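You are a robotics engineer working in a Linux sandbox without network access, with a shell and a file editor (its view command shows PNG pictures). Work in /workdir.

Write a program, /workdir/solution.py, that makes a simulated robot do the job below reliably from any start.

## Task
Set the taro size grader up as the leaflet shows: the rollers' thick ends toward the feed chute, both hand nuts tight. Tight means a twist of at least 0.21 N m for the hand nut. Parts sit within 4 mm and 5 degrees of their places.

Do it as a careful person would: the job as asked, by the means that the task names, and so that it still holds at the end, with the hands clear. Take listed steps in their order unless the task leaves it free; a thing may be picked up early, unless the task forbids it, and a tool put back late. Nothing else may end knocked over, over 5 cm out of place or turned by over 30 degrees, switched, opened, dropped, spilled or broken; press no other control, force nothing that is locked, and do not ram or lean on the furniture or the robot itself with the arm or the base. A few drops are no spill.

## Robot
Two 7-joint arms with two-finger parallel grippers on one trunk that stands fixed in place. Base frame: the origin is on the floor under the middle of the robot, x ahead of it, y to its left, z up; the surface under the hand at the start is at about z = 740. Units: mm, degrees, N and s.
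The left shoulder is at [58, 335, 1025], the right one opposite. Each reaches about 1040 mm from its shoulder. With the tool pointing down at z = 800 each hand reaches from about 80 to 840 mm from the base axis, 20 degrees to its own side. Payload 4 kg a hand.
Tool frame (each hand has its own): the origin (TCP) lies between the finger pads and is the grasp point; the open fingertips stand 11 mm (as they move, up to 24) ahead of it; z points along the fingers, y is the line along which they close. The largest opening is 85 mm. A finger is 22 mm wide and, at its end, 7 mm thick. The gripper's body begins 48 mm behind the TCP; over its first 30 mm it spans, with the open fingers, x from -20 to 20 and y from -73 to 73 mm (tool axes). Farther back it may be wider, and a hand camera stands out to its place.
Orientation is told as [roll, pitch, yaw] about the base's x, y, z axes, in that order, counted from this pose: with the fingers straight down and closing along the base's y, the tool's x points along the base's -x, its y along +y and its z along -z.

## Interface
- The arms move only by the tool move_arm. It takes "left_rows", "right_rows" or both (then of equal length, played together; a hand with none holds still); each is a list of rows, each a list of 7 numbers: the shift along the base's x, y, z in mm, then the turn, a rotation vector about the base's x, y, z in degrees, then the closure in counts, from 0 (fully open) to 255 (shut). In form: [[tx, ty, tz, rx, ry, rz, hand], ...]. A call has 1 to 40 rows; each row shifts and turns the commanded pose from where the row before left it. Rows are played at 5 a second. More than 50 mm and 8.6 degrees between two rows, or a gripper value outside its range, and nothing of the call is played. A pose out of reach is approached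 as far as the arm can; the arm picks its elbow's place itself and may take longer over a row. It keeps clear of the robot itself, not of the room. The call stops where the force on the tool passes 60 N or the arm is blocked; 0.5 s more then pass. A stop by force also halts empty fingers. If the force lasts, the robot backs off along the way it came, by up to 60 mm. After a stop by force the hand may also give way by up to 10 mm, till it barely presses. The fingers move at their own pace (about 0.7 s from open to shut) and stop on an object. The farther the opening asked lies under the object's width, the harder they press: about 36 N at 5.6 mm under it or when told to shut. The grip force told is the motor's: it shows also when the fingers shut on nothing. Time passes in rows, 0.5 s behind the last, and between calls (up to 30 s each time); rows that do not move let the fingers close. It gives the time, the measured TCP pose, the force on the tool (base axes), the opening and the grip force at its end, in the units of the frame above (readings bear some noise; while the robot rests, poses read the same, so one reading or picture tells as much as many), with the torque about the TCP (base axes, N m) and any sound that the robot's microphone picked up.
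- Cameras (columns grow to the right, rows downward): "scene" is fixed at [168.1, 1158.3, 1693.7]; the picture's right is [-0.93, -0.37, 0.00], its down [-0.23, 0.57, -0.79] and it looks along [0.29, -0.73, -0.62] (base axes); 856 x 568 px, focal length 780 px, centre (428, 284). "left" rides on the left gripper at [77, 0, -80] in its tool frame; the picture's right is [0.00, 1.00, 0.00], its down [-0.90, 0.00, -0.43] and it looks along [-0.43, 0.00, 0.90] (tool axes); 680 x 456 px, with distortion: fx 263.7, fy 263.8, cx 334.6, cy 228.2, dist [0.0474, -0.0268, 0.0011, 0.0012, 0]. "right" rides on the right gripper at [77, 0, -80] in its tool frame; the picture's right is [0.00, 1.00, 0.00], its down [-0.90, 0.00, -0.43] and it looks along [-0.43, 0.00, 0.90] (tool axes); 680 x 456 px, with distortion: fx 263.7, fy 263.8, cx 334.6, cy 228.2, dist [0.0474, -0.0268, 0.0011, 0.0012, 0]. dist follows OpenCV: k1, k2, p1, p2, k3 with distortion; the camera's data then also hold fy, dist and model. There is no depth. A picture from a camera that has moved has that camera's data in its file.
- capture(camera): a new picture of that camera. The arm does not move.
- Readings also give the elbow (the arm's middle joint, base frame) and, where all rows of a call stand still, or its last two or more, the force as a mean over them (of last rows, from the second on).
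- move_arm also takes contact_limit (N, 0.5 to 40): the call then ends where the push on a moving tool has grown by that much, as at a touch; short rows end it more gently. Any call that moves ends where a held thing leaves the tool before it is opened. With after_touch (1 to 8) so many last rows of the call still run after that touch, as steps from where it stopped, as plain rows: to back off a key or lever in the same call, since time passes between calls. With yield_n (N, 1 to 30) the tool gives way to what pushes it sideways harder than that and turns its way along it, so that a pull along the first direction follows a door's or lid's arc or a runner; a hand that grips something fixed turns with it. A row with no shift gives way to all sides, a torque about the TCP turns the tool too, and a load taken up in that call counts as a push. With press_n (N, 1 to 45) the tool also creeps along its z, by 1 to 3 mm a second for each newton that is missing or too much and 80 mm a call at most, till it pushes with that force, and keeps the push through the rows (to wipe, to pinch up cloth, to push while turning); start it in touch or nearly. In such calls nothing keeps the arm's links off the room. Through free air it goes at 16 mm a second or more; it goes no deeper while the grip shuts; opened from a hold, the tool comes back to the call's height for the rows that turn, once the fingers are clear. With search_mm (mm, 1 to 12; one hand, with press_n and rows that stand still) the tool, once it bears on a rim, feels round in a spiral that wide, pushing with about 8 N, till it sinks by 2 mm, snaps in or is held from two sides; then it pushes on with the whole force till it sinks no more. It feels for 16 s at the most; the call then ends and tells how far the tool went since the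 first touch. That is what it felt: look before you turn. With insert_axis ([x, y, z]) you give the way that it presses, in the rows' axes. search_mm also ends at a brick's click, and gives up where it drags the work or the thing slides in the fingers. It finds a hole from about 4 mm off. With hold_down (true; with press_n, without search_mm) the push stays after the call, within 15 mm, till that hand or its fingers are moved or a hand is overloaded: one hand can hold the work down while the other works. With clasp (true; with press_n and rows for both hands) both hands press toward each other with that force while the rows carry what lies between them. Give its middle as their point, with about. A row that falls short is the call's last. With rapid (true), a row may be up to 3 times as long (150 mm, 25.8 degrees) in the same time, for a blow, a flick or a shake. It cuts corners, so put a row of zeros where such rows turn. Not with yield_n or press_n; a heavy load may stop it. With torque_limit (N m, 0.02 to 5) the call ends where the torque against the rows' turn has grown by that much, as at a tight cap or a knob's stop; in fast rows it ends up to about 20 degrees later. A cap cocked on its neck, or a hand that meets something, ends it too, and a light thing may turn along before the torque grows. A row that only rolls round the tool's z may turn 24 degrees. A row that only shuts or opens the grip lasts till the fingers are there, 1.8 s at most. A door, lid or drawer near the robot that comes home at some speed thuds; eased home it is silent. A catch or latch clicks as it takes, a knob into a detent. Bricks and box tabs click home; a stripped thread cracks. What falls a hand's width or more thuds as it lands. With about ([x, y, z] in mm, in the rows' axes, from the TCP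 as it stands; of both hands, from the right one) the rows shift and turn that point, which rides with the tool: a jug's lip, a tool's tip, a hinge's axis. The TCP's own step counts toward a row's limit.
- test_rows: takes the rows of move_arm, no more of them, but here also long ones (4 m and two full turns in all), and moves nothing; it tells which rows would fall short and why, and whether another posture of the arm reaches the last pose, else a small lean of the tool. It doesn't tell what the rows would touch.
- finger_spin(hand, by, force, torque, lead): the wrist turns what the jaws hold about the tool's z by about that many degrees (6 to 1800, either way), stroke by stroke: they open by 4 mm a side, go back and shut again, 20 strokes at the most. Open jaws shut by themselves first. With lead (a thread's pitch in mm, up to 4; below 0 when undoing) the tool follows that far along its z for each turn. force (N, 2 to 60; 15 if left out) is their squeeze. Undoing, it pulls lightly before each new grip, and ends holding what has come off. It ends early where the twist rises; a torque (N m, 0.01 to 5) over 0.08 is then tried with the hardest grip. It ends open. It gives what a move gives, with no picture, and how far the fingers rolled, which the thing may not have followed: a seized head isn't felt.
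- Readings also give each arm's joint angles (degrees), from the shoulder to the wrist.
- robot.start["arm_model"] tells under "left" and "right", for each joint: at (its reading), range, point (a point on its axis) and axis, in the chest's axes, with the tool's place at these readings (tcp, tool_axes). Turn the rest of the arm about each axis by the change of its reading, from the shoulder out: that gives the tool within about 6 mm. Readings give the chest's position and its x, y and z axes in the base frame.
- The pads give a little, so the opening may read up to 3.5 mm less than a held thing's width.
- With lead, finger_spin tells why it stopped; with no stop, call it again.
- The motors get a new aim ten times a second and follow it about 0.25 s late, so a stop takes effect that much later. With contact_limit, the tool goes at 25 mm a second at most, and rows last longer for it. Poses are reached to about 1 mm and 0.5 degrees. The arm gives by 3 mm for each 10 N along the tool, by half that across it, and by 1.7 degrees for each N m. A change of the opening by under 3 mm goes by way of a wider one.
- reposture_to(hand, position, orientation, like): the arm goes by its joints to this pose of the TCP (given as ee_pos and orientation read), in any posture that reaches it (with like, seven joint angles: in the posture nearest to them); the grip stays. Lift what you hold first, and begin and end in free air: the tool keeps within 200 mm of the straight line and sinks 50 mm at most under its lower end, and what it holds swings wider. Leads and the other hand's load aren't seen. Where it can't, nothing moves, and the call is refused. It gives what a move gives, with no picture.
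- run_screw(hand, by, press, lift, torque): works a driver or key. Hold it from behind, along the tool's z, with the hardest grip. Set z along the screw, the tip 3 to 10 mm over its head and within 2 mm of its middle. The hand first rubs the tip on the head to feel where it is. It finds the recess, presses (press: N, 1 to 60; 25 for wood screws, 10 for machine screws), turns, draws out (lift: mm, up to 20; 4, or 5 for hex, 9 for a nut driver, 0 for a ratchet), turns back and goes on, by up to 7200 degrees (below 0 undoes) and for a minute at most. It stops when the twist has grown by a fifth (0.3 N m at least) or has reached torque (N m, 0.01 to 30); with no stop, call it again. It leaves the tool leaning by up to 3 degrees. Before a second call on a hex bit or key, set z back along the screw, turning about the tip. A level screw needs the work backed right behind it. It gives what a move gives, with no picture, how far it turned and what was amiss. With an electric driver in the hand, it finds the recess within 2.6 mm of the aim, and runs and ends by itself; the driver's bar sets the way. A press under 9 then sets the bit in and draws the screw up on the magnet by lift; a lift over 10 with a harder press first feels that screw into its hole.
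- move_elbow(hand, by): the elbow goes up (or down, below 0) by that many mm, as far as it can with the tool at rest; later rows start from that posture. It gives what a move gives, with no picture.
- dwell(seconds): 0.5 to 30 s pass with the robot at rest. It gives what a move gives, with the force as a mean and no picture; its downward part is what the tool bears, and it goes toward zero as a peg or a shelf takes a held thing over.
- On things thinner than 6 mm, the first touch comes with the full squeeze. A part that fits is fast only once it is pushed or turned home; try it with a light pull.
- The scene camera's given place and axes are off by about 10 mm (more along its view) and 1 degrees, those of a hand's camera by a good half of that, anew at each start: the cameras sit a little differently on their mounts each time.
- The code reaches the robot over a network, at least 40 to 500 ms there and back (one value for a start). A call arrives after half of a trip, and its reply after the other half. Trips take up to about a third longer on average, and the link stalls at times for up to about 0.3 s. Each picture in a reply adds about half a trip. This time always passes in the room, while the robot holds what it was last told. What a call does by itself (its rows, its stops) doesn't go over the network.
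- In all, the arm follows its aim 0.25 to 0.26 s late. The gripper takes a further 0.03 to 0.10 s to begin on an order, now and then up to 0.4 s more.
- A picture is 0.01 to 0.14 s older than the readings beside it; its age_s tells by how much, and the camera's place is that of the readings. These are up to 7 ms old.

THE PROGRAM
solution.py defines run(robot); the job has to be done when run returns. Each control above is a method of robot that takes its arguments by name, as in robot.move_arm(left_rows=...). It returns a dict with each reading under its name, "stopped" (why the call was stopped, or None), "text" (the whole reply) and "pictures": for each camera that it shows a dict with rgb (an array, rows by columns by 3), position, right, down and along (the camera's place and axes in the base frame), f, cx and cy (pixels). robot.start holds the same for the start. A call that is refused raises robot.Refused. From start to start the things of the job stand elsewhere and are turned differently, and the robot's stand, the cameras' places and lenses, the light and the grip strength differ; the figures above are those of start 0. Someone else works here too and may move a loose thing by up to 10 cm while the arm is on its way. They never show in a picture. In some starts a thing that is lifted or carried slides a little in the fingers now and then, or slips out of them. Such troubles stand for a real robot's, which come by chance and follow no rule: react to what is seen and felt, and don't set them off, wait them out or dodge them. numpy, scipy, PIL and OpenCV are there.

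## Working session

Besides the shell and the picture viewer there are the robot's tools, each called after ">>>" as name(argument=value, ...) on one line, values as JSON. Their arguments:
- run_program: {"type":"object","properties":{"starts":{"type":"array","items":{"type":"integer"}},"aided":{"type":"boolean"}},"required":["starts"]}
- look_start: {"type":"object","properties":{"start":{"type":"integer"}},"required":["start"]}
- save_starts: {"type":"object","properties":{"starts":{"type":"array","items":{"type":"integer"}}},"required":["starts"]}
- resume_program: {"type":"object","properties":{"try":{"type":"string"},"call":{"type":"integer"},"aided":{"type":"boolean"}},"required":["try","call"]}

Start 0 reads:
t: 0.0
left_ee_pos: [479.2, 256.4, 1045.9]
left_orientation: [0.0, 0.0, 0.0]
left_ft_force: [-0.3, -0.6, 1.3]
left_torque: [0.0, 0.03, 0.02]
left_grip_width: 85.3
left_grip_force: 0.1
left_joint angles: [-22.2, 22.8, -47.1, 85.7, 16.9, 78.8, 154.0]
left_elbow: [204.0, 395.5, 1416.8]
right_ee_pos: [432.3, -156.7, 1064.3]
right_orientation: [0.0, 0.0, 0.0]
right_ft_force: [0.0, 0.0, 0.2]
right_torque: [0.0, 0.0, -0.02]
right_grip_width: 85.4
right_grip_force: 0.1
right_joint angles: [-7.3, 19.3, -45.0, 85.8, 13.7, 80.6, 141.7]
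right_elbow: [194.4, -353.0, 1424.2]
chest position: [-0.0, -0.0, 1024.7]
chest axes: [[1.0, 0.0004, 0.0], [-0.0004, 1.0, 0.0], [0.0, 0.0, 1.0]]
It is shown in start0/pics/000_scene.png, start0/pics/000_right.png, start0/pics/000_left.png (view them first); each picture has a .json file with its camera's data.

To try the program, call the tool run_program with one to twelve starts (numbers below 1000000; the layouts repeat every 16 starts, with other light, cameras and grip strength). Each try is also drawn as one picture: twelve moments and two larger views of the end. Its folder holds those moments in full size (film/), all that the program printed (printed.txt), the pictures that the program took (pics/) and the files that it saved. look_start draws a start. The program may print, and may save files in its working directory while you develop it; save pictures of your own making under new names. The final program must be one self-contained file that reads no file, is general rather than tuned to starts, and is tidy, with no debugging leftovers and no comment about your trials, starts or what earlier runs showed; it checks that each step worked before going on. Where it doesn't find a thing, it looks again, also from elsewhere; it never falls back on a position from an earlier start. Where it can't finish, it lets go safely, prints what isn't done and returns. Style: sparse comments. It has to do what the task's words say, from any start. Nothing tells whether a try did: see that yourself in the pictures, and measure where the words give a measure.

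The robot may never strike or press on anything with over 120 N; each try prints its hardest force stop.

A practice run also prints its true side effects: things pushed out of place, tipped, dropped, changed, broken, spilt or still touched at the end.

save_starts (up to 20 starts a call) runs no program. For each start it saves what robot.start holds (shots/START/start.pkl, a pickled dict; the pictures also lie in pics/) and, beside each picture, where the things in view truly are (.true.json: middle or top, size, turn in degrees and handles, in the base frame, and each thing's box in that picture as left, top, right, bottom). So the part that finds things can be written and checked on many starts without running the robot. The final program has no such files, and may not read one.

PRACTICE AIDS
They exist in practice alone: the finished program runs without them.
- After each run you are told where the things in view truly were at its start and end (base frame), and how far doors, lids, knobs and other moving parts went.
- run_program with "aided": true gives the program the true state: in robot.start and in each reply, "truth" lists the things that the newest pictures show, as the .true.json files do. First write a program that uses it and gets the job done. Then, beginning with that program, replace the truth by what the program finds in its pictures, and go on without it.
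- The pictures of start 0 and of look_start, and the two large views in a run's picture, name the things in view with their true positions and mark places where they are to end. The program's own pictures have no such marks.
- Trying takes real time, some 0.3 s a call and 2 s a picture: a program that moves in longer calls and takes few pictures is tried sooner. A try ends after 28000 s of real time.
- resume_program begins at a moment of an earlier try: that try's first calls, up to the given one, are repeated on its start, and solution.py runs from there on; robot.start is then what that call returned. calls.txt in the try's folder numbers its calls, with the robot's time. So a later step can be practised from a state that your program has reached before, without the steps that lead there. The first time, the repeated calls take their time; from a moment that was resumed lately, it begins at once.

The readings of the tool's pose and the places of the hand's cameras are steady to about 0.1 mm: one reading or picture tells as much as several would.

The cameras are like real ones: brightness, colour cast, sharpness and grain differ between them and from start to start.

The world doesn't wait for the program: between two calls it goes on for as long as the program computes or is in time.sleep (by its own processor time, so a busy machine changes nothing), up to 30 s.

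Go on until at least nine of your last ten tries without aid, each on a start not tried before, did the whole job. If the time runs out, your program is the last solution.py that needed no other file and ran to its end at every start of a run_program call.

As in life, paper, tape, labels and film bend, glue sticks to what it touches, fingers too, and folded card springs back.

```bash
cd /workdir; ls -laR . | head -50; cat start0/pics/*.json; nproc; free -g
```

```text
.:
total 16
drwxr-xr-x  4 agent agent 4096 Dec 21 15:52 .
drwxr-xr-x 22 root  root  4096 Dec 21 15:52 ..
drwxr-xr-x  2 agent agent 4096 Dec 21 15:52 pics
drwxr-xr-x  3 agent agent 4096 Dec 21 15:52 start0

./pics:
total 8
drwxr-xr-x 2 agent agent 4096 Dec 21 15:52 .
drwxr-xr-x 4 agent agent 4096 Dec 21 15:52 ..

./start0:
total 12
drwxr-xr-x 3 agent agent 4096 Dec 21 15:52 .
drwxr-xr-x 4 agent agent 4096 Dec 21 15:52 ..
drwxr-xr-x 2 agent agent 4096 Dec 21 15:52 pics

./start0/pics:
total 1348
drwxr-xr-x 2 agent agent   4096 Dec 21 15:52 .
drwxr-xr-x 3 agent agent   4096 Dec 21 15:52 ..
-rw-r--r-- 1 agent agent    273 Jan  1  1970 000_left.json
-rw-r--r-- 1 agent agent 384331 Jan  1  1970 000_left.png
-rw-r--r-- 1 agent agent    274 Jan  1  1970 000_right.json
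-rw-r--r-- 1 agent agent 384411 Jan  1  1970 000_right.png
-rw-r--r-- 1 agent agent    197 Jan  1  1970 000_scene.json
-rw-r--r-- 1 agent agent 585895 Jan  1  1970 000_scene.png
{"position": [401.5, 256.8, 1126.8], "right": [-0.0007, 1.0, -0.0011], "down": [0.9031, 0.0011, 0.4294], "along": [0.4294, -0.0007, -0.9031], "f": 263.7, "cx": 334.6, "cy": 228.2, "fy": 263.8, "dist": [0.0474, -0.0268, 0.0011, 0.0012, 0], "model": "radial", "age_s": 0.054}{"position": [355.4, -156.5, 1143.0], "right": [-0.0003, 1.0, -0.0009], "down": [0.9031, 0.0007, 0.4295], "along": [0.4295, -0.0007, -0.9031], "f": 263.7, "cx": 334.6, "cy": 228.2, "fy": 263.8, "dist": [0.0474, -0.0268, 0.0011, 0.0012, 0], "model": "radial", "age_s": 0.032}{"position": [168.1, 1158.3, 1693.7], "right": [-0.9288, -0.3707, 0.0], "down": [-0.2295, 0.575, -0.7853], "along": [0.2911, -0.7294, -0.6191], "f": 780.3, "cx": 428.0, "cy": 284.0, "age_s": 0.094}2
               total        used        free      shared  buff/cache   available
Mem:               3           0           3           0           0           3
Swap:              0           0           0
```

View /workdir/start0/pics/000_scene.png

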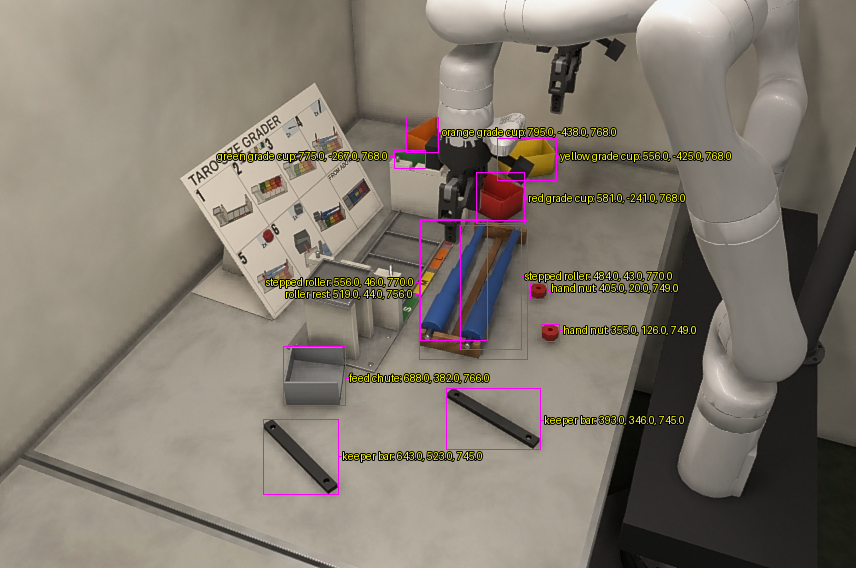

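View /workdir/start0/pics/000_right.png

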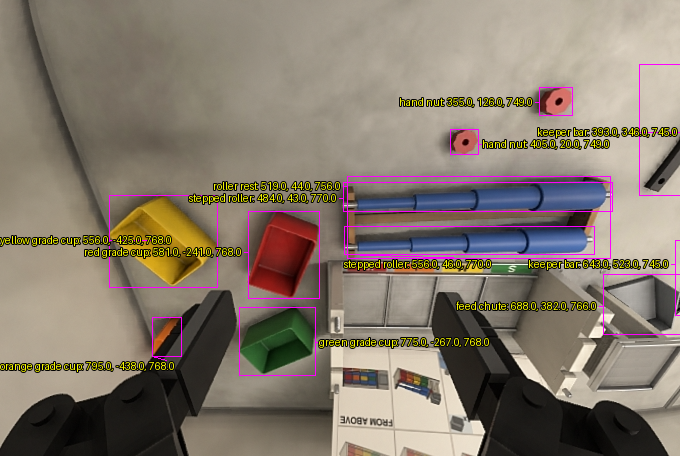

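View /workdir/start0/pics/000_left.png

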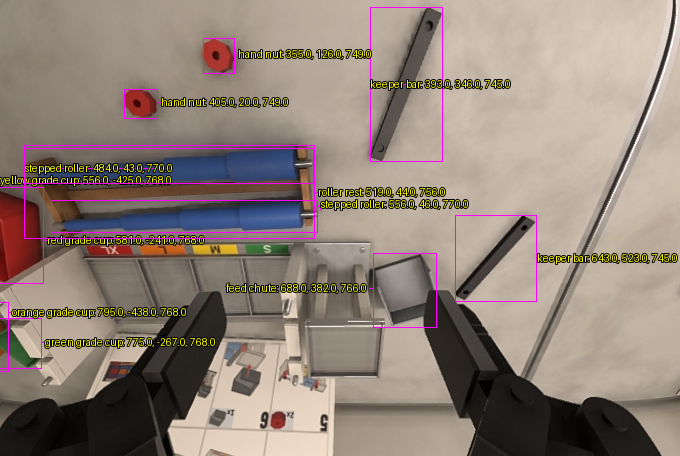

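>>> save_starts(starts=[0,1,2,3,4,5,6,7,8,9,10,11,12,13,14,15])

```text
shots/0: start.pkl, pics/000_scene.true.json, pics/000_right.true.json, pics/000_left.true.json
start 1: the simulator could not run this start; take another
shots/2: start.pkl, pics/000_scene.true.json, pics/000_right.true.json, pics/000_left.true.json
shots/3: start.pkl, pics/000_scene.true.json, pics/000_right.true.json, pics/000_left.true.json
shots/4: start.pkl, pics/000_scene.true.json, pics/000_right.true.json, pics/000_left.true.json
shots/5: start.pkl, pics/000_scene.true.json, pics/000_right.true.json, pics/000_left.true.json
shots/6: start.pkl, pics/000_scene.true.json, pics/000_right.true.json, pics/000_left.true.json
shots/7: start.pkl, pics/000_scene.true.json, pics/000_right.true.json, pics/000_left.true.json
shots/8: start.pkl, pics/000_scene.true.json, pics/000_right.true.json, pics/000_left.true.json
shots/9: start.pkl, pics/000_scene.true.json, pics/000_right.true.json, pics/000_left.true.json
shots/10: start.pkl, pics/000_scene.true.json, pics/000_right.true.json, pics/000_left.true.json
shots/11: start.pkl, pics/000_scene.true.json, pics/000_right.true.json, pics/000_left.true.json
start 12: the simulator could not run this start; take another
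shots/13: start.pkl, pics/000_scene.true.json, pics/000_right.true.json, pics/000_left.true.json
shots/14: start.pkl, pics/000_scene.true.json, pics/000_right.true.json, pics/000_left.true.json
shots/15: start.pkl, pics/000_scene.true.json, pics/000_right.true.json, pics/000_left.true.json
```

```bash
cd /workdir; ls -R shots | head -40; cat shots/0/pics/*scene*.true.json; python3 -V; python3 -c "import cv2,scipy,numpy;print(cv2.__version__,scipy.__version__,numpy.__version__)"; pip list 2>/dev/null
```

```text
shots:
0
10
11
13
14
15
2
3
4
5
6
7
8
9

shots/0:
pics
start.pkl

shots/0/pics:
000_left.json
000_left.png
000_left.true.json
000_right.json
000_right.png
000_right.true.json
000_scene.json
000_scene.png
000_scene.true.json

shots/10:
pics
start.pkl

shots/10/pics:
000_left.json
000_left.png
000_left.true.json
000_right.json
{"time_s": 0.0, "things": [{"name": "green grade cup", "centre": [775.0, -267.0, 768.0], "size": [78.0, 118.0, 56.0], "yaw": -150.0, "tilt": 0, "foot_top_z": [740.0, 796.0], "box": [394, 150, 425, 168]}, {"name": "yellow grade cup", "centre": [556.0, -425.0, 768.0], "size": [78.0, 118.0, 56.0], "yaw": 127.0, "tilt": 0, "foot_top_z": [740.0, 796.0], "box": [497, 138, 556, 180]}, {"name": "orange grade cup", "centre": [795.0, -438.0, 768.0], "size": [78.0, 118.0, 56.0], "yaw": -19.0, "tilt": 0, "foot_top_z": [740.0, 796.0], "box": [406, 117, 438, 152]}, {"name": "red grade cup", "centre": [581.0, -241.0, 768.0], "size": [78.0, 118.0, 56.0], "yaw": 68.0, "tilt": 0, "foot_top_z": [740.0, 796.0], "box": [476, 172, 524, 223]}, {"name": "stepped roller", "centre": [484.0, 43.0, 770.0], "size": [380.0, 40.0, 40.0], "yaw": -87.0, "tilt": 9, "foot_top_z": [747.0, 793.0], "box": [460, 225, 521, 349]}, {"name": "keeper bar", "centre": [393.0, 346.0, 745.0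], "size": [18.0, 170.0, 10.0], "yaw": 72.0, "tilt": 0, "foot_top_z": [740.0, 750.0], "box": [446, 388, 540, 449]}, {"name": "stepped roller", "centre": [556.0, 46.0, 770.0], "size": [380.0, 40.0, 40.0], "yaw": -87.0, "tilt": 9, "foot_top_z": [747.0, 793.0], "box": [420, 219, 487, 340]}, {"name": "keeper bar", "centre": [643.0, 523.0, 745.0], "size": [18.0, 170.0, 10.0], "yaw": 64.0, "tilt": 0, "foot_top_z": [740.0, 750.0], "box": [263, 419, 338, 494]}, {"name": "feed chute", "centre": [688.0, 382.0, 766.0], "size": [87.0, 85.0, 52.0], "yaw": -159.0, "tilt": 0, "foot_top_z": [740.0, 792.0], "box": [283, 346, 345, 405]}, {"name": "hand nut", "centre": [355.0, 126.0, 749.0], "size": [32.0, 32.0, 19.0], "yaw": -1.0, "tilt": 0, "foot_top_z": [740.0, 759.0], "box": [541, 324, 559, 341]}, {"name": "hand nut", "centre": [405.0, 20.0, 749.0], "size": [32.0, 32.0, 19.0], "yaw": 142.0, "tilt": 0, "foot_top_z": [740.0, 759.0], "box": [530, 283, 547, 299]}, {"name": "roller rest", "centre": [519.0, 44.0, 756.0], "size": [364.0, 110.0, 33.0], "yaw": -87.0, "tilt": 0, "foot_top_z": [740.0, 773.0], "box": [419, 220, 527, 359]}]}Python 3.13.15
4.12.0 1.16.1 2.3.5
```

```bash
cd /workdir; python3 -c "
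import pickle,json
d=pickle.load(open('shots/0/start.pkl','rb'))
for k,v in d.items():
    if k=='pictures':
        for c,p in v.items(): print(c,{a:(b.shape if hasattr(b,'shape') else b) for a,b in p.items()})
    else: print(k,v)
"
python3 -c "
from PIL import Image
ims=[0,2,3,4,5,6,7,8,9,10,11,13,14,15]
for n,ch in enumerate([ims[:4],ims[4:8],ims[8:12],ims[12:]]):
    W=Image.new('RGB',(1712,1136))
    for i,s in enumerate(ch):
        W.paste(Image.open(f'shots/{s}/pics/000_scene.png'),((i%2)*856,(i//2)*568))
    W.save(f'/tmp/sc{n}.png')
im=Image.open('shots/0/pics/000_scene.png').crop((170,70,570,420)).resize((1600,1400),Image.LANCZOS); im.save('/tmp/z.png')
"
```

```text
stopped None
text t: 0.0
left_ee_pos: [479.2, 256.4, 1045.9]
left_orientation: [0.0, 0.0, 0.0]
left_ft_force: [-0.3, -0.6, 1.3]
left_torque: [0.0, 0.03, 0.02]
left_grip_width: 85.3
left_grip_force: 0.1
left_joint angles: [-22.2, 22.8, -47.1, 85.7, 16.9, 78.8, 154.0]
left_elbow: [204.0, 395.5, 1416.8]
right_ee_pos: [432.3, -156.7, 1064.3]
right_orientation: [0.0, 0.0, 0.0]
right_ft_force: [0.0, 0.0, 0.2]
right_torque: [0.0, 0.0, -0.02]
right_grip_width: 85.4
right_grip_force: 0.1
right_joint angles: [-7.3, 19.3, -45.0, 85.8, 13.7, 80.6, 141.7]
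right_elbow: [194.4, -353.0, 1424.2]
chest position: [-0.0, -0.0, 1024.7]
chest axes: [[1.0, 0.0004, 0.0], [-0.0004, 1.0, 0.0], [0.0, 0.0, 1.0]]
t 0.0
left_ee_pos [479.2, 256.4, 1045.9]
left_orientation [0.0, 0.0, 0.0]
left_ft_force [-0.3, -0.6, 1.3]
left_torque [0.0, 0.03, 0.02]
left_grip_width 85.3
left_grip_force 0.1
left_joint angles [-22.2, 22.8, -47.1, 85.7, 16.9, 78.8, 154.0]
left_elbow [204.0, 395.5, 1416.8]
right_ee_pos [432.3, -156.7, 1064.3]
right_orientation [0.0, 0.0, 0.0]
right_ft_force [0.0, 0.0, 0.2]
right_torque [0.0, 0.0, -0.02]
right_grip_width 85.4
right_grip_force 0.1
right_joint angles [-7.3, 19.3, -45.0, 85.8, 13.7, 80.6, 141.7]
right_elbow [194.4, -353.0, 1424.2]
chest position [-0.0, -0.0, 1024.7]
chest axes [[1.0, 0.0004, 0.0], [-0.0004, 1.0, 0.0], [0.0, 0.0, 1.0]]
scene {'position': (3,), 'right': (3,), 'down': (3,), 'along': (3,), 'f': 780.3, 'cx': 428.0, 'cy': 284.0, 'age_s': 0.094, 'rgb': (568, 856, 3)}
right {'position': (3,), 'right': (3,), 'down': (3,), 'along': (3,), 'f': 263.7, 'cx': 334.6, 'cy': 228.2, 'fy': 263.8, 'dist': (5,), 'model': 'radial', 'age_s': 0.032, 'rgb': (456, 680, 3)}
left {'position': (3,), 'right': (3,), 'down': (3,), 'along': (3,), 'f': 263.7, 'cx': 334.6, 'cy': 228.2, 'fy': 263.8, 'dist': (5,), 'model': 'radial', 'age_s': 0.054, 'rgb': (456, 680, 3)}
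arm_model {'left': {'at': [-22.2, 22.85, -47.12, 85.67, 16.86, 78.82, 154.03], 'range': [[-175.0, 175.0], [-126.0, 126.0], [-175.0, 175.0], [2.0, 145.0], [-175.0, 175.0], [-117.0, 117.0], [-175.0, 175.0]], 'point': [[60.0, 330.0, -128.4], [58.0, 335.0, 0.0], [131.2, 371.7, 193.9], [204.5, 397.0, 389.6], [386.0, 301.8, 351.0], [479.4, 256.2, 330.5], [479.3, 256.1, 163.0]], 'axis': [[0.0, 0.0, -1.0], [-0.3778, 0.9259, 0.0], [0.3595, 0.1467, 0.9216], [0.3682, 0.8851, -0.2845], [0.8822, -0.4292, -0.1938], [0.4376, 0.8992, 0.0001], [0.0, 0.0, -1.0]], 'slides': [False, False, False, False, False, False, False], 'tcp': [479.3, 256.1, 21.0], 'tool_axes': [[-1.0, -0.0005, 0.0], [-0.0005, 1.0, 0.0], [0.0, 0.0, -1.0]]}, 'right': {'at': [-7.31, 19.28, -44.98, 85.75, 13.69, 80.6, 141.72], 'range': [[-175.0, 175.0], [-126.0, 126.0], [-175.0, 175.0], [2.0, 145.0], [-175.0, 175.0], [-117.0, 117.0], [-175.0, 175.0]], 'point': [[60.0, -330.0, -128.4], [59.3, -335.3, 0.0], [127.4, -350.5, 198.6], [192.7, -354.3, 398.7], [350.4, -221.9, 366.2], [432.3, -157.0, 348.9], [432.3, -156.8, 181.5]], 'axis': [[0.0, 0.0, 1.0], [0.1273, 0.9919, 0.0], [-0.3275, 0.042, -0.9439], [-0.5718, 0.7865, 0.2334], [-0.7744, -0.6114, 0.163], [-0.6197, 0.7848, 0.0], [-0.0002, -0.0002, 1.0]], 'slides': [False, False, False, False, False, False, False], 'tcp': [432.3, -156.8, 39.4], 'tool_axes': [[-1.0, -0.0003, -0.0002], [-0.0003, 1.0, 0.0002], [0.0002, 0.0002, -1.0]]}}
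```

View /tmp/z.png

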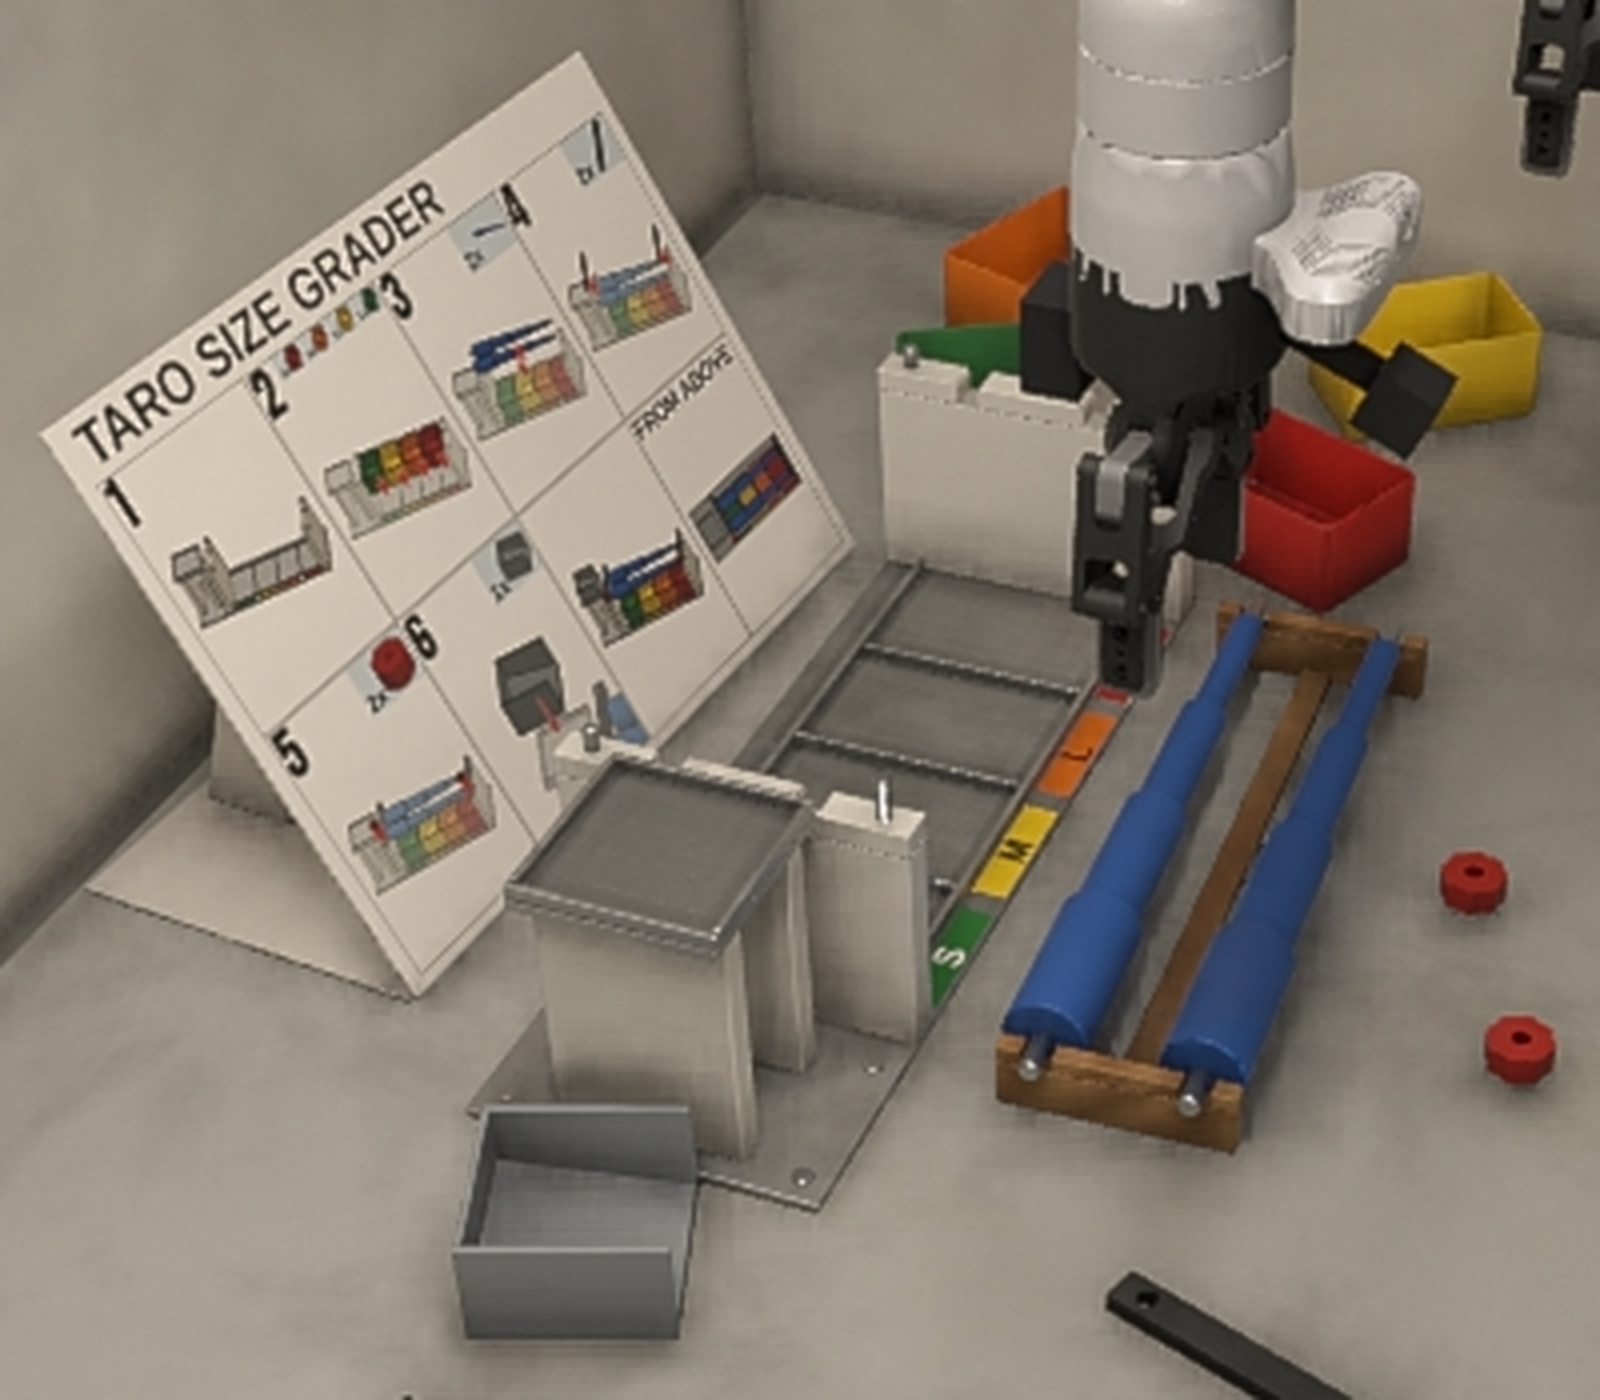

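View /tmp/sc0.png

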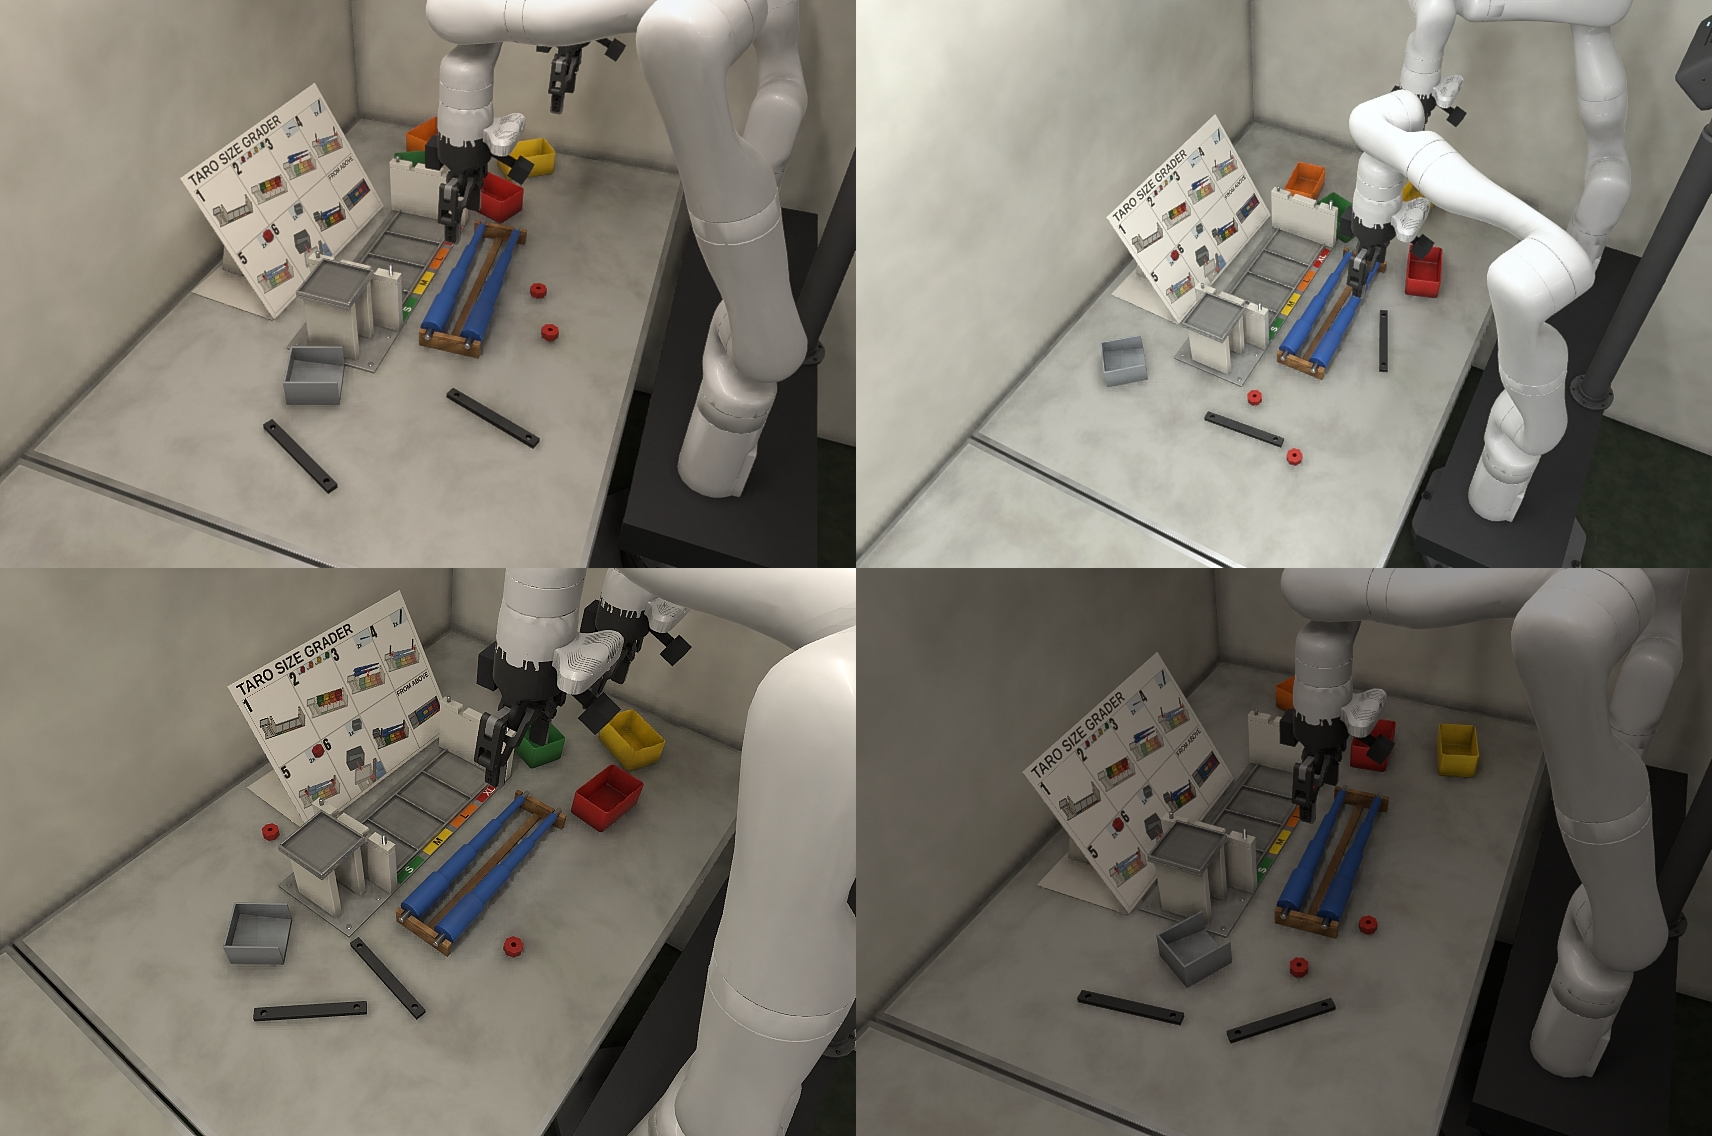

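View /tmp/sc1.png

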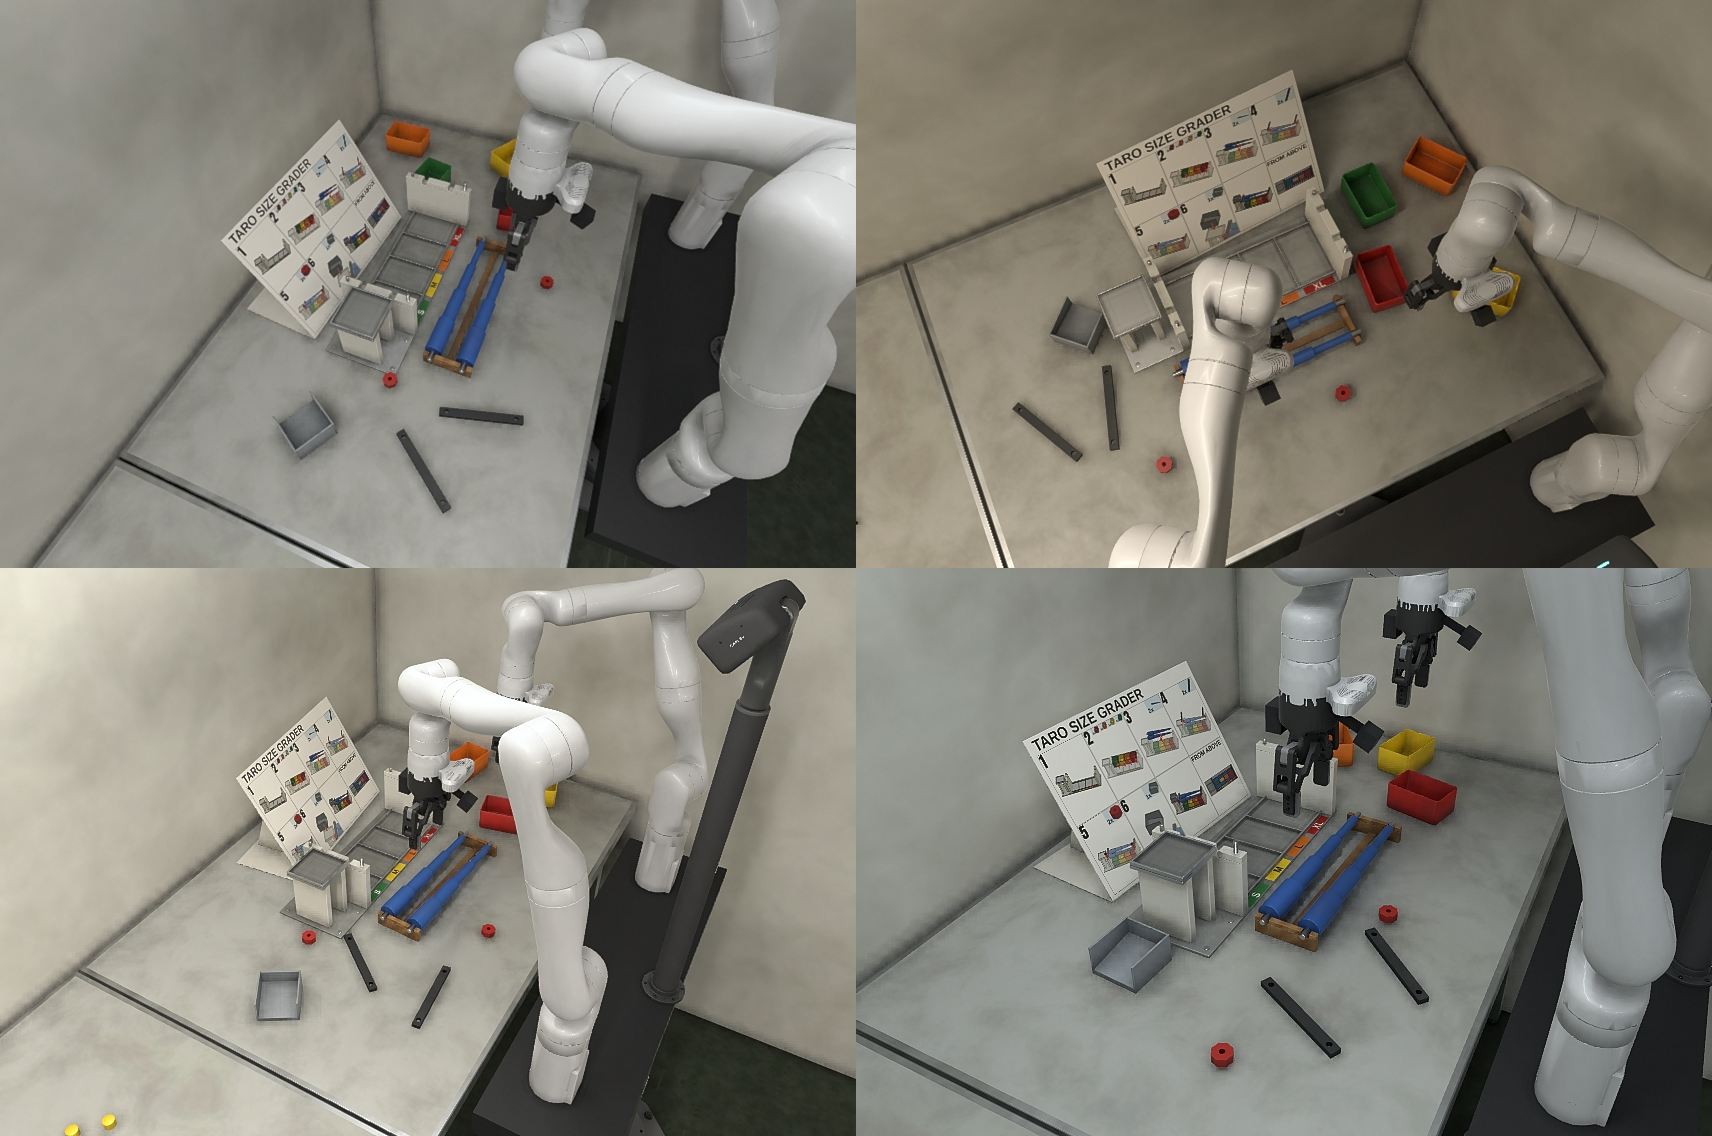

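View /tmp/sc2.png

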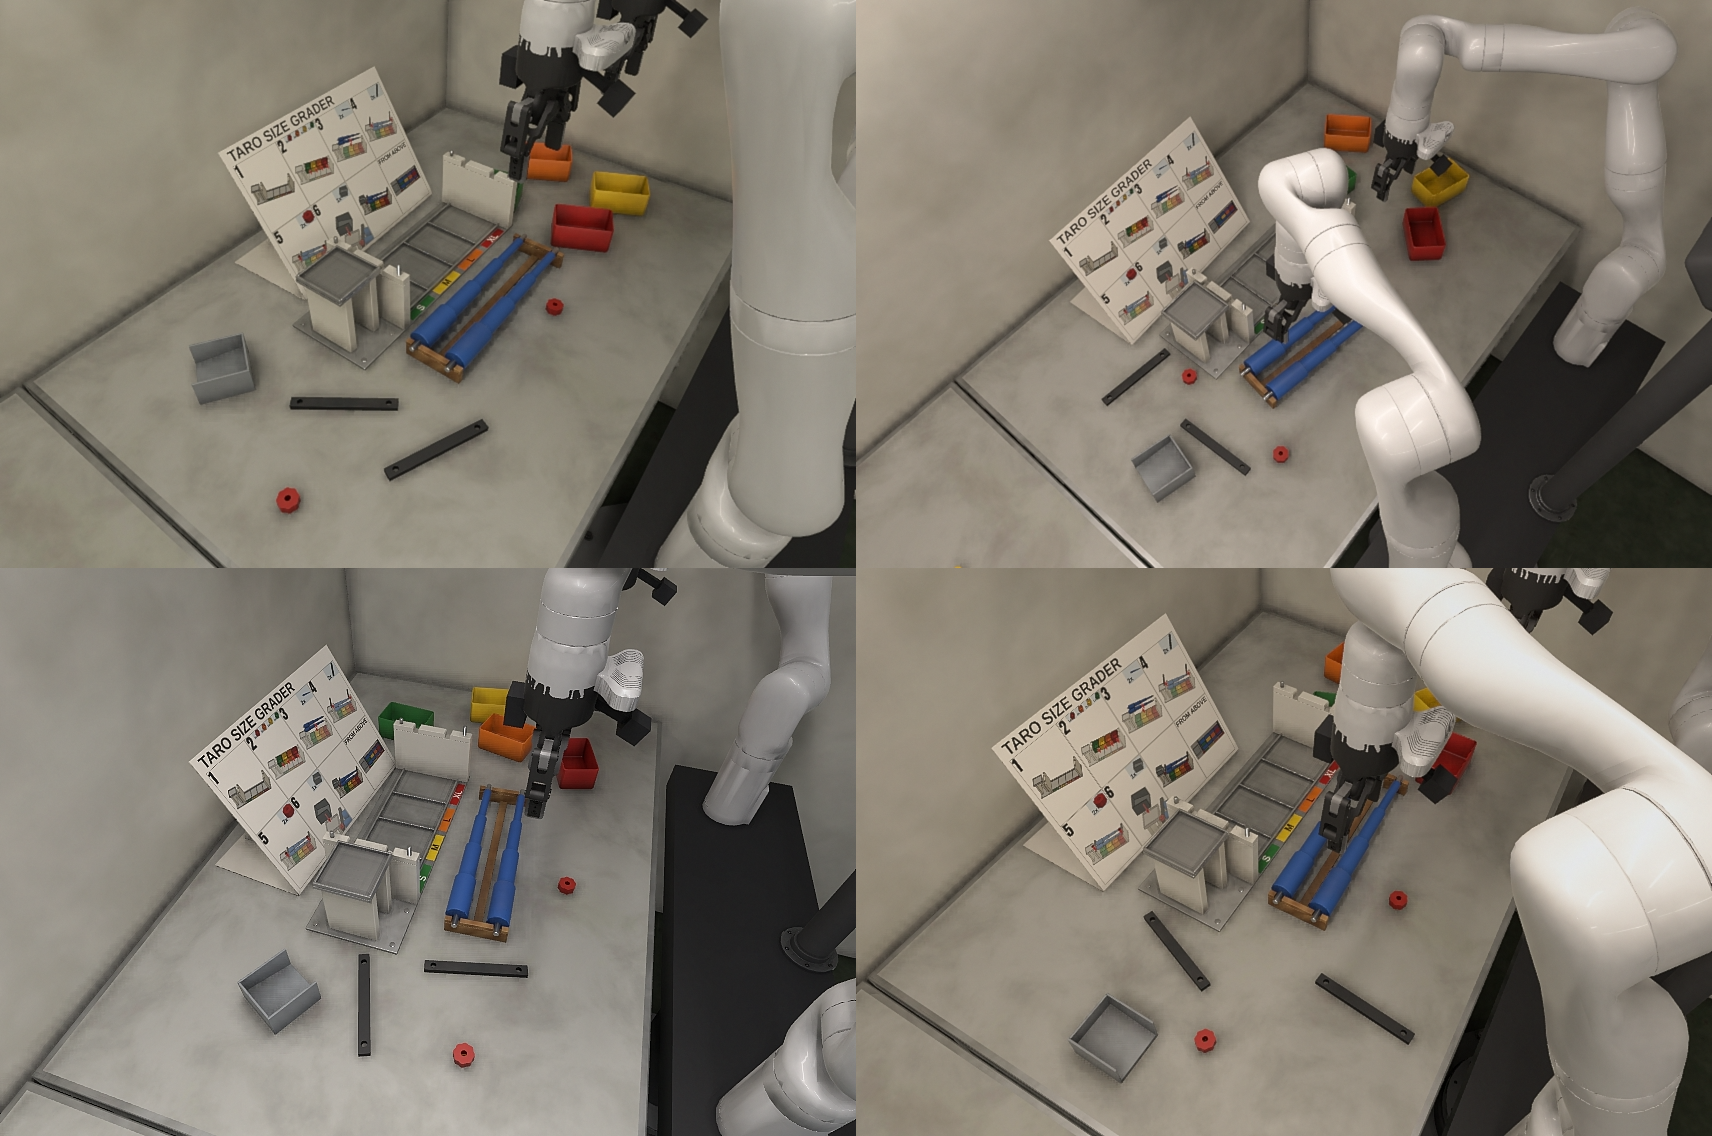

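```bash
cd /workdir; cat > tools_list.py <<'E'
import json,glob,pickle,sys,os
for s in sorted(map(int,os.listdir('shots'))):
    th={}
    for c in ['scene','left','right']:
        for t in json.load(open(f'shots/{s}/pics/000_{c}.true.json'))['things']:
            th[(t['name'],tuple(t['centre']))]=t
    d=pickle.load(open(f'shots/{s}/start.pkl','rb'))
    print(s,d['left_ee_pos'],d['right_ee_pos'],d['left_orientation'],d['right_orientation'], 'f',d['pictures']['scene']['f'],d['pictures']['left']['f'],d['pictures']['right']['f'])
    print('   ','; '.join(f"{k[0].split()[0] if 'cup' in k[0] else k[0].split()[-1]} {int(k[1][0])},{int(k[1][1])},{int(k[1][2])} y{int(t['yaw'])}" for k,t in sorted(th.items())))
E
python3 tools_list.py
```

```text
0 [479.2, 256.4, 1045.9] [432.3, -156.7, 1064.3] [0.0, 0.0, 0.0] [0.0, 0.0, 0.0] f 780.3 263.7 263.7
    chute 688,382,766 y-159; green 775,-267,768 y-150; nut 355,126,749 y-1; nut 405,20,749 y142; bar 393,346,745 y72; bar 643,523,745 y64; orange 795,-438,768 y-19; red 581,-241,768 y68; rest 519,44,756 y-87; roller 484,43,770 y-87; roller 556,46,770 y-87; yellow 556,-425,768 y127
2 [375.6, 265.7, 1150.6] [443.8, -120.3, 1130.6] [0.0, 0.0, 0.1] [0.0, 0.0, 0.0] f 780.3 263.7 263.7
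    chute 858,389,766 y-139; green 631,-232,768 y-108; nut 432,426,749 y79; nut 568,338,749 y-172; bar 387,69,745 y-158; bar 554,411,745 y-85; orange 762,-304,768 y8; red 376,-151,768 y-163; rest 519,45,756 y-90; roller 484,45,770 y-90; roller 556,45,770 y-90; yellow 480,-383,768 y-5
3 [421.6, 183.1, 1149.7] [445.4, -114.0, 1059.5] [0.0, 0.0, 0.0] [0.0, 0.0, 0.1] f 623.4 263.7 263.7
    chute 717,415,766 y-143; green 625,-270,768 y-115; nut 383,173,749 y172; nut 876,247,749 y77; bar 513,339,745 y79; bar 565,454,745 y132; orange 768,-429,768 y49; red 419,-207,768 y-9; rest 512,66,756 y-91; roller 477,67,770 y-91; roller 549,66,770 y-91; yellow 460,-391,768 y-119
4 [469.0, 274.7, 1051.8] [419.0, -189.3, 1135.4] [0.0, 0.0, 0.0] [0.0, 0.0, 0.0] f 780.3 263.7 263.7
    chute 637,380,766 y-120; green 691,-261,768 y-57; nut 397,212,749 y148; nut 471,341,749 y88; bar 459,441,745 y-46; bar 683,508,745 y-82; orange 764,-421,768 y159; red 548,-280,768 y7; rest 504,74,756 y-87; roller 469,72,770 y-87; roller 541,76,770 y-87; yellow 375,-325,768 y16
5 [431.7, 158.3, 1071.0] [485.2, -245.1, 1047.4] [0.0, 0.0, 0.0] [0.0, 0.0, 0.0] f 471.6 263.7 263.7
    chute 724,489,766 y-29; green 757,-254,768 y170; nut 366,-36,749 y-12; nut 613,336,749 y63; bar 412,337,745 y-75; bar 483,477,745 y-126; orange 887,-402,768 y-89; red 505,-231,768 y-171; rest 512,83,756 y-91; roller 476,83,770 y-91; roller 548,82,770 y-91; yellow 564,-435,768 y-31
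6 [439.9, 133.7, 1122.5] [413.7, -200.7, 1101.1] [0.0, 0.0, 0.0] [0.0, 0.0, 0.0] f 780.3 263.7 263.7
    chute 743,383,766 y-44; green 751,-283,768 y-90; nut 390,-39,749 y-100; nut 414,335,749 y127; bar 565,389,745 y-106; bar 572,518,745 y118; orange 754,-448,768 y-55; red 569,-219,768 y-97; rest 525,62,756 y-91; roller 490,62,770 y-91; roller 562,61,770 y-91; yellow 460,-404,768 y134
7 [427.6, 169.0, 1081.7] [417.9, -191.7, 1073.0] [0.0, 0.0, 0.0] [0.0, 0.0, 0.0] f 780.3 263.7 263.7
    chute 615,434,766 y122; green 724,-387,768 y-110; nut 332,42,749 y170; nut 667,260,749 y-171; bar 355,265,745 y6; bar 534,259,745 y-128; orange 676,-530,768 y171; red 475,-353,768 y-78; rest 500,-43,756 y-94; roller 465,-41,770 y-94; roller 537,-45,770 y-94; yellow 438,-528,768 y17
8 [475.4, 263.2, 1045.3] [451.9, -85.2, 1065.2] [0.0, 0.0, 0.0] [0.0, 0.0, 0.0] f 780.3 263.7 263.7
    chute 704,390,766 y86; green 732,-238,768 y-112; nut 396,103,749 y97; nut 487,486,749 y-86; bar 346,205,745 y-131; bar 431,369,745 y-118; orange 720,-393,768 y33; red 464,-260,768 y-103; rest 518,49,756 y-92; roller 483,50,770 y-92; roller 555,48,770 y-92; yellow 555,-426,768 y168
9 [428.3, 167.6, 1141.3] [440.7, -131.0, 1130.3] [-0.1, -0.1, 0.0] [0.0, 0.0, 0.0] f 597.6 263.7 263.7
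    chute 785,467,766 y55; green 694,-226,768 y-74; nut 420,9,749 y168; nut 541,561,749 y95; bar 425,371,745 y-24; bar 590,393,745 y-55; orange 658,-398,768 y-62; red 476,-214,768 y116; rest 521,69,756 y-90; roller 486,69,770 y-90; roller 558,68,770 y-90; yellow 463,-378,768 y-64
10 [425.1, 175.1, 1140.4] [498.7, -215.9, 1060.8] [0.0, 0.0, 0.0] [0.0, 0.0, 0.0] f 692.5 263.7 263.7
    chute 552,430,766 y75; green 757,-365,768 y-99; nut 398,263,749 y17; nut 653,254,749 y-147; bar 511,332,745 y-88; bar 743,322,745 y174; orange 811,-514,768 y123; red 474,-360,768 y43; rest 497,8,756 y-100; roller 463,14,770 y-100; roller 534,2,770 y-100; yellow 529,-518,768 y-17
11 [432.3, 156.6, 1108.8] [408.2, -212.0, 1109.8] [0.0, 0.0, 0.0] [0.0, -0.1, 0.0] f 543.6 263.7 263.7
    chute 754,351,766 y-118; green 802,-389,768 y-95; nut 356,-9,749 y-33; nut 457,357,749 y-129; bar 475,209,745 y104; bar 628,320,745 y-158; orange 555,-409,768 y-104; red 390,-359,768 y-162; rest 505,-37,756 y-86; roller 470,-39,770 y-86; roller 542,-34,770 y-86; yellow 614,-534,768 y101
13 [421.6, 183.7, 1112.2] [353.6, -128.1, 1153.4] [-0.1, -0.1, 0.1] [0.0, 0.0, 0.0] f 650.3 263.7 263.7
    chute 635,458,766 y179; green 673,-339,768 y-70; nut 376,17,749 y-89; nut 522,391,749 y-14; bar 343,222,745 y84; bar 651,286,745 y69; orange 714,-501,768 y-98; red 425,-328,768 y179; rest 517,-52,756 y-89; roller 482,-52,770 y-89; roller 554,-51,770 y-89; yellow 495,-490,768 y-30
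14 [406.8, 214.2, 1119.4] [433.2, -154.4, 1097.3] [0.0, 0.0, 0.0] [0.1, -0.1, 0.0] f 666.9 263.7 263.7
    chute 727,397,766 y170; green 602,-255,768 y-92; nut 732,532,749 y68; nut 788,119,750 y149; bar 382,347,745 y76; bar 552,405,745 y-154; orange 696,-400,768 y-63; red 360,-202,768 y94; rest 500,69,756 y-85; roller 465,66,770 y-85; roller 537,73,770 y-85; yellow 453,-432,768 y41
15 [443.2, 121.9, 1094.5] [480.5, -254.2, 1076.2] [0.0, 0.0, 0.0] [0.0, -0.1, 0.0] f 522.7 263.7 263.7
    chute 830,290,766 y75; green 733,-356,768 y-122; nut 398,34,749 y-53; nut 468,313,749 y134; bar 470,396,745 y69; bar 500,216,745 y-74; orange 694,-556,768 y94; red 512,-335,768 y-112; rest 510,-47,756 y-87; roller 475,-49,770 y-87; roller 547,-45,770 y-87; yellow 548,-531,768 y150
```

>>> save_starts(starts=[17,28,33,44])

```text
shots/17: start.pkl, pics/000_scene.true.json, pics/000_right.true.json, pics/000_left.true.json
shots/28: start.pkl, pics/000_scene.true.json, pics/000_right.true.json, pics/000_left.true.json
shots/33: start.pkl, pics/000_scene.true.json, pics/000_right.true.json, pics/000_left.true.json
start 44: the simulator could not run this start; take another
```

>>> look_start(start=14)

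```text
t: 0.0
left_ee_pos: [406.8, 214.2, 1119.4]
left_orientation: [0.0, 0.0, 0.0]
left_ft_force: [-0.3, -0.2, 0.4]
left_torque: [-0.02, -0.01, 0.03]
left_grip_width: 85.2
left_grip_force: 0.1
left_joint angles: [-12.9, 9.8, -37.8, 84.4, 6.0, 87.8, 155.3]
left_elbow: [120.6, 350.9, 1441.0]
right_ee_pos: [433.2, -154.4, 1097.3]
right_orientation: [0.1, -0.1, 0.0]
right_ft_force: [0.3, -0.2, -0.4]
right_torque: [0.01, -0.02, 0.0]
right_grip_width: 85.5
right_grip_force: 0.0
right_joint angles: [-6.4, 18.6, -44.7, 80.3, 13.0, 86.3, 142.4]
right_elbow: [187.2, -353.2, 1427.6]
chest position: [0.1, -0.1, 1024.8]
chest axes: [[1.0, 0.0004, 0.0], [-0.0004, 1.0, 0.0], [0.0, 0.0, 1.0]]
pictures: runs/003_start14/pics/000_scene.png, runs/003_start14/pics/000_right.png, runs/003_start14/pics/000_left.png
```

```bash
cd /workdir; python3 tools_list.py | tail -6; ls; ls pics
```

```text
17 [411.4, 205.2, 1136.4] [448.5, -100.3, 1091.2] [-0.1, -0.1, 0.0] [0.0, 0.0, 0.0] f 665.3 263.7 263.7
    chute 479,475,766 y24; green 696,-228,768 y-94; nut 773,366,749 y-63; nut 873,377,749 y-27; bar 520,343,745 y113; bar 689,549,745 y-6; orange 705,-372,768 y-152; red 465,-238,768 y87; rest 512,24,756 y-94; roller 477,27,770 y-94; roller 549,21,770 y-94; yellow 528,-379,768 y2
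28 [430.8, 161.1, 1128.6] [411.4, -205.5, 1090.3] [0.0, 0.0, 0.0] [0.0, 0.0, 0.0] f 590.7 263.7 263.7
    chute 754,409,766 y-80; green 705,-240,768 y-97; nut 411,-68,749 y100; nut 527,257,749 y-81; bar 370,315,745 y41; bar 603,368,745 y66; orange 760,-417,768 y-39; red 500,-252,768 y-86; rest 522,7,756 y-93; roller 487,9,770 y-93; roller 559,5,770 y-93; yellow 546,-418,768 y23
33 [285.0, 595.3, 1119.6] [436.7, -144.4, 1136.5] [0.0, 0.0, 0.0] [0.0, -0.2, -0.1] f 546.9 263.7 263.7
    chute 479,475,766 y24; green 696,-229,768 y-94; nut 773,366,749 y-63; nut 873,377,749 y-27; bar 520,343,745 y113; bar 689,549,745 y-6; orange 704,-372,768 y-152; red 465,-238,768 y87; rest 512,24,756 y-94; roller 477,26,770 y-94; roller 549,21,770 y-94; yellow 527,-379,768 y2
pics
runs
shots
start0
tools_list.py
```

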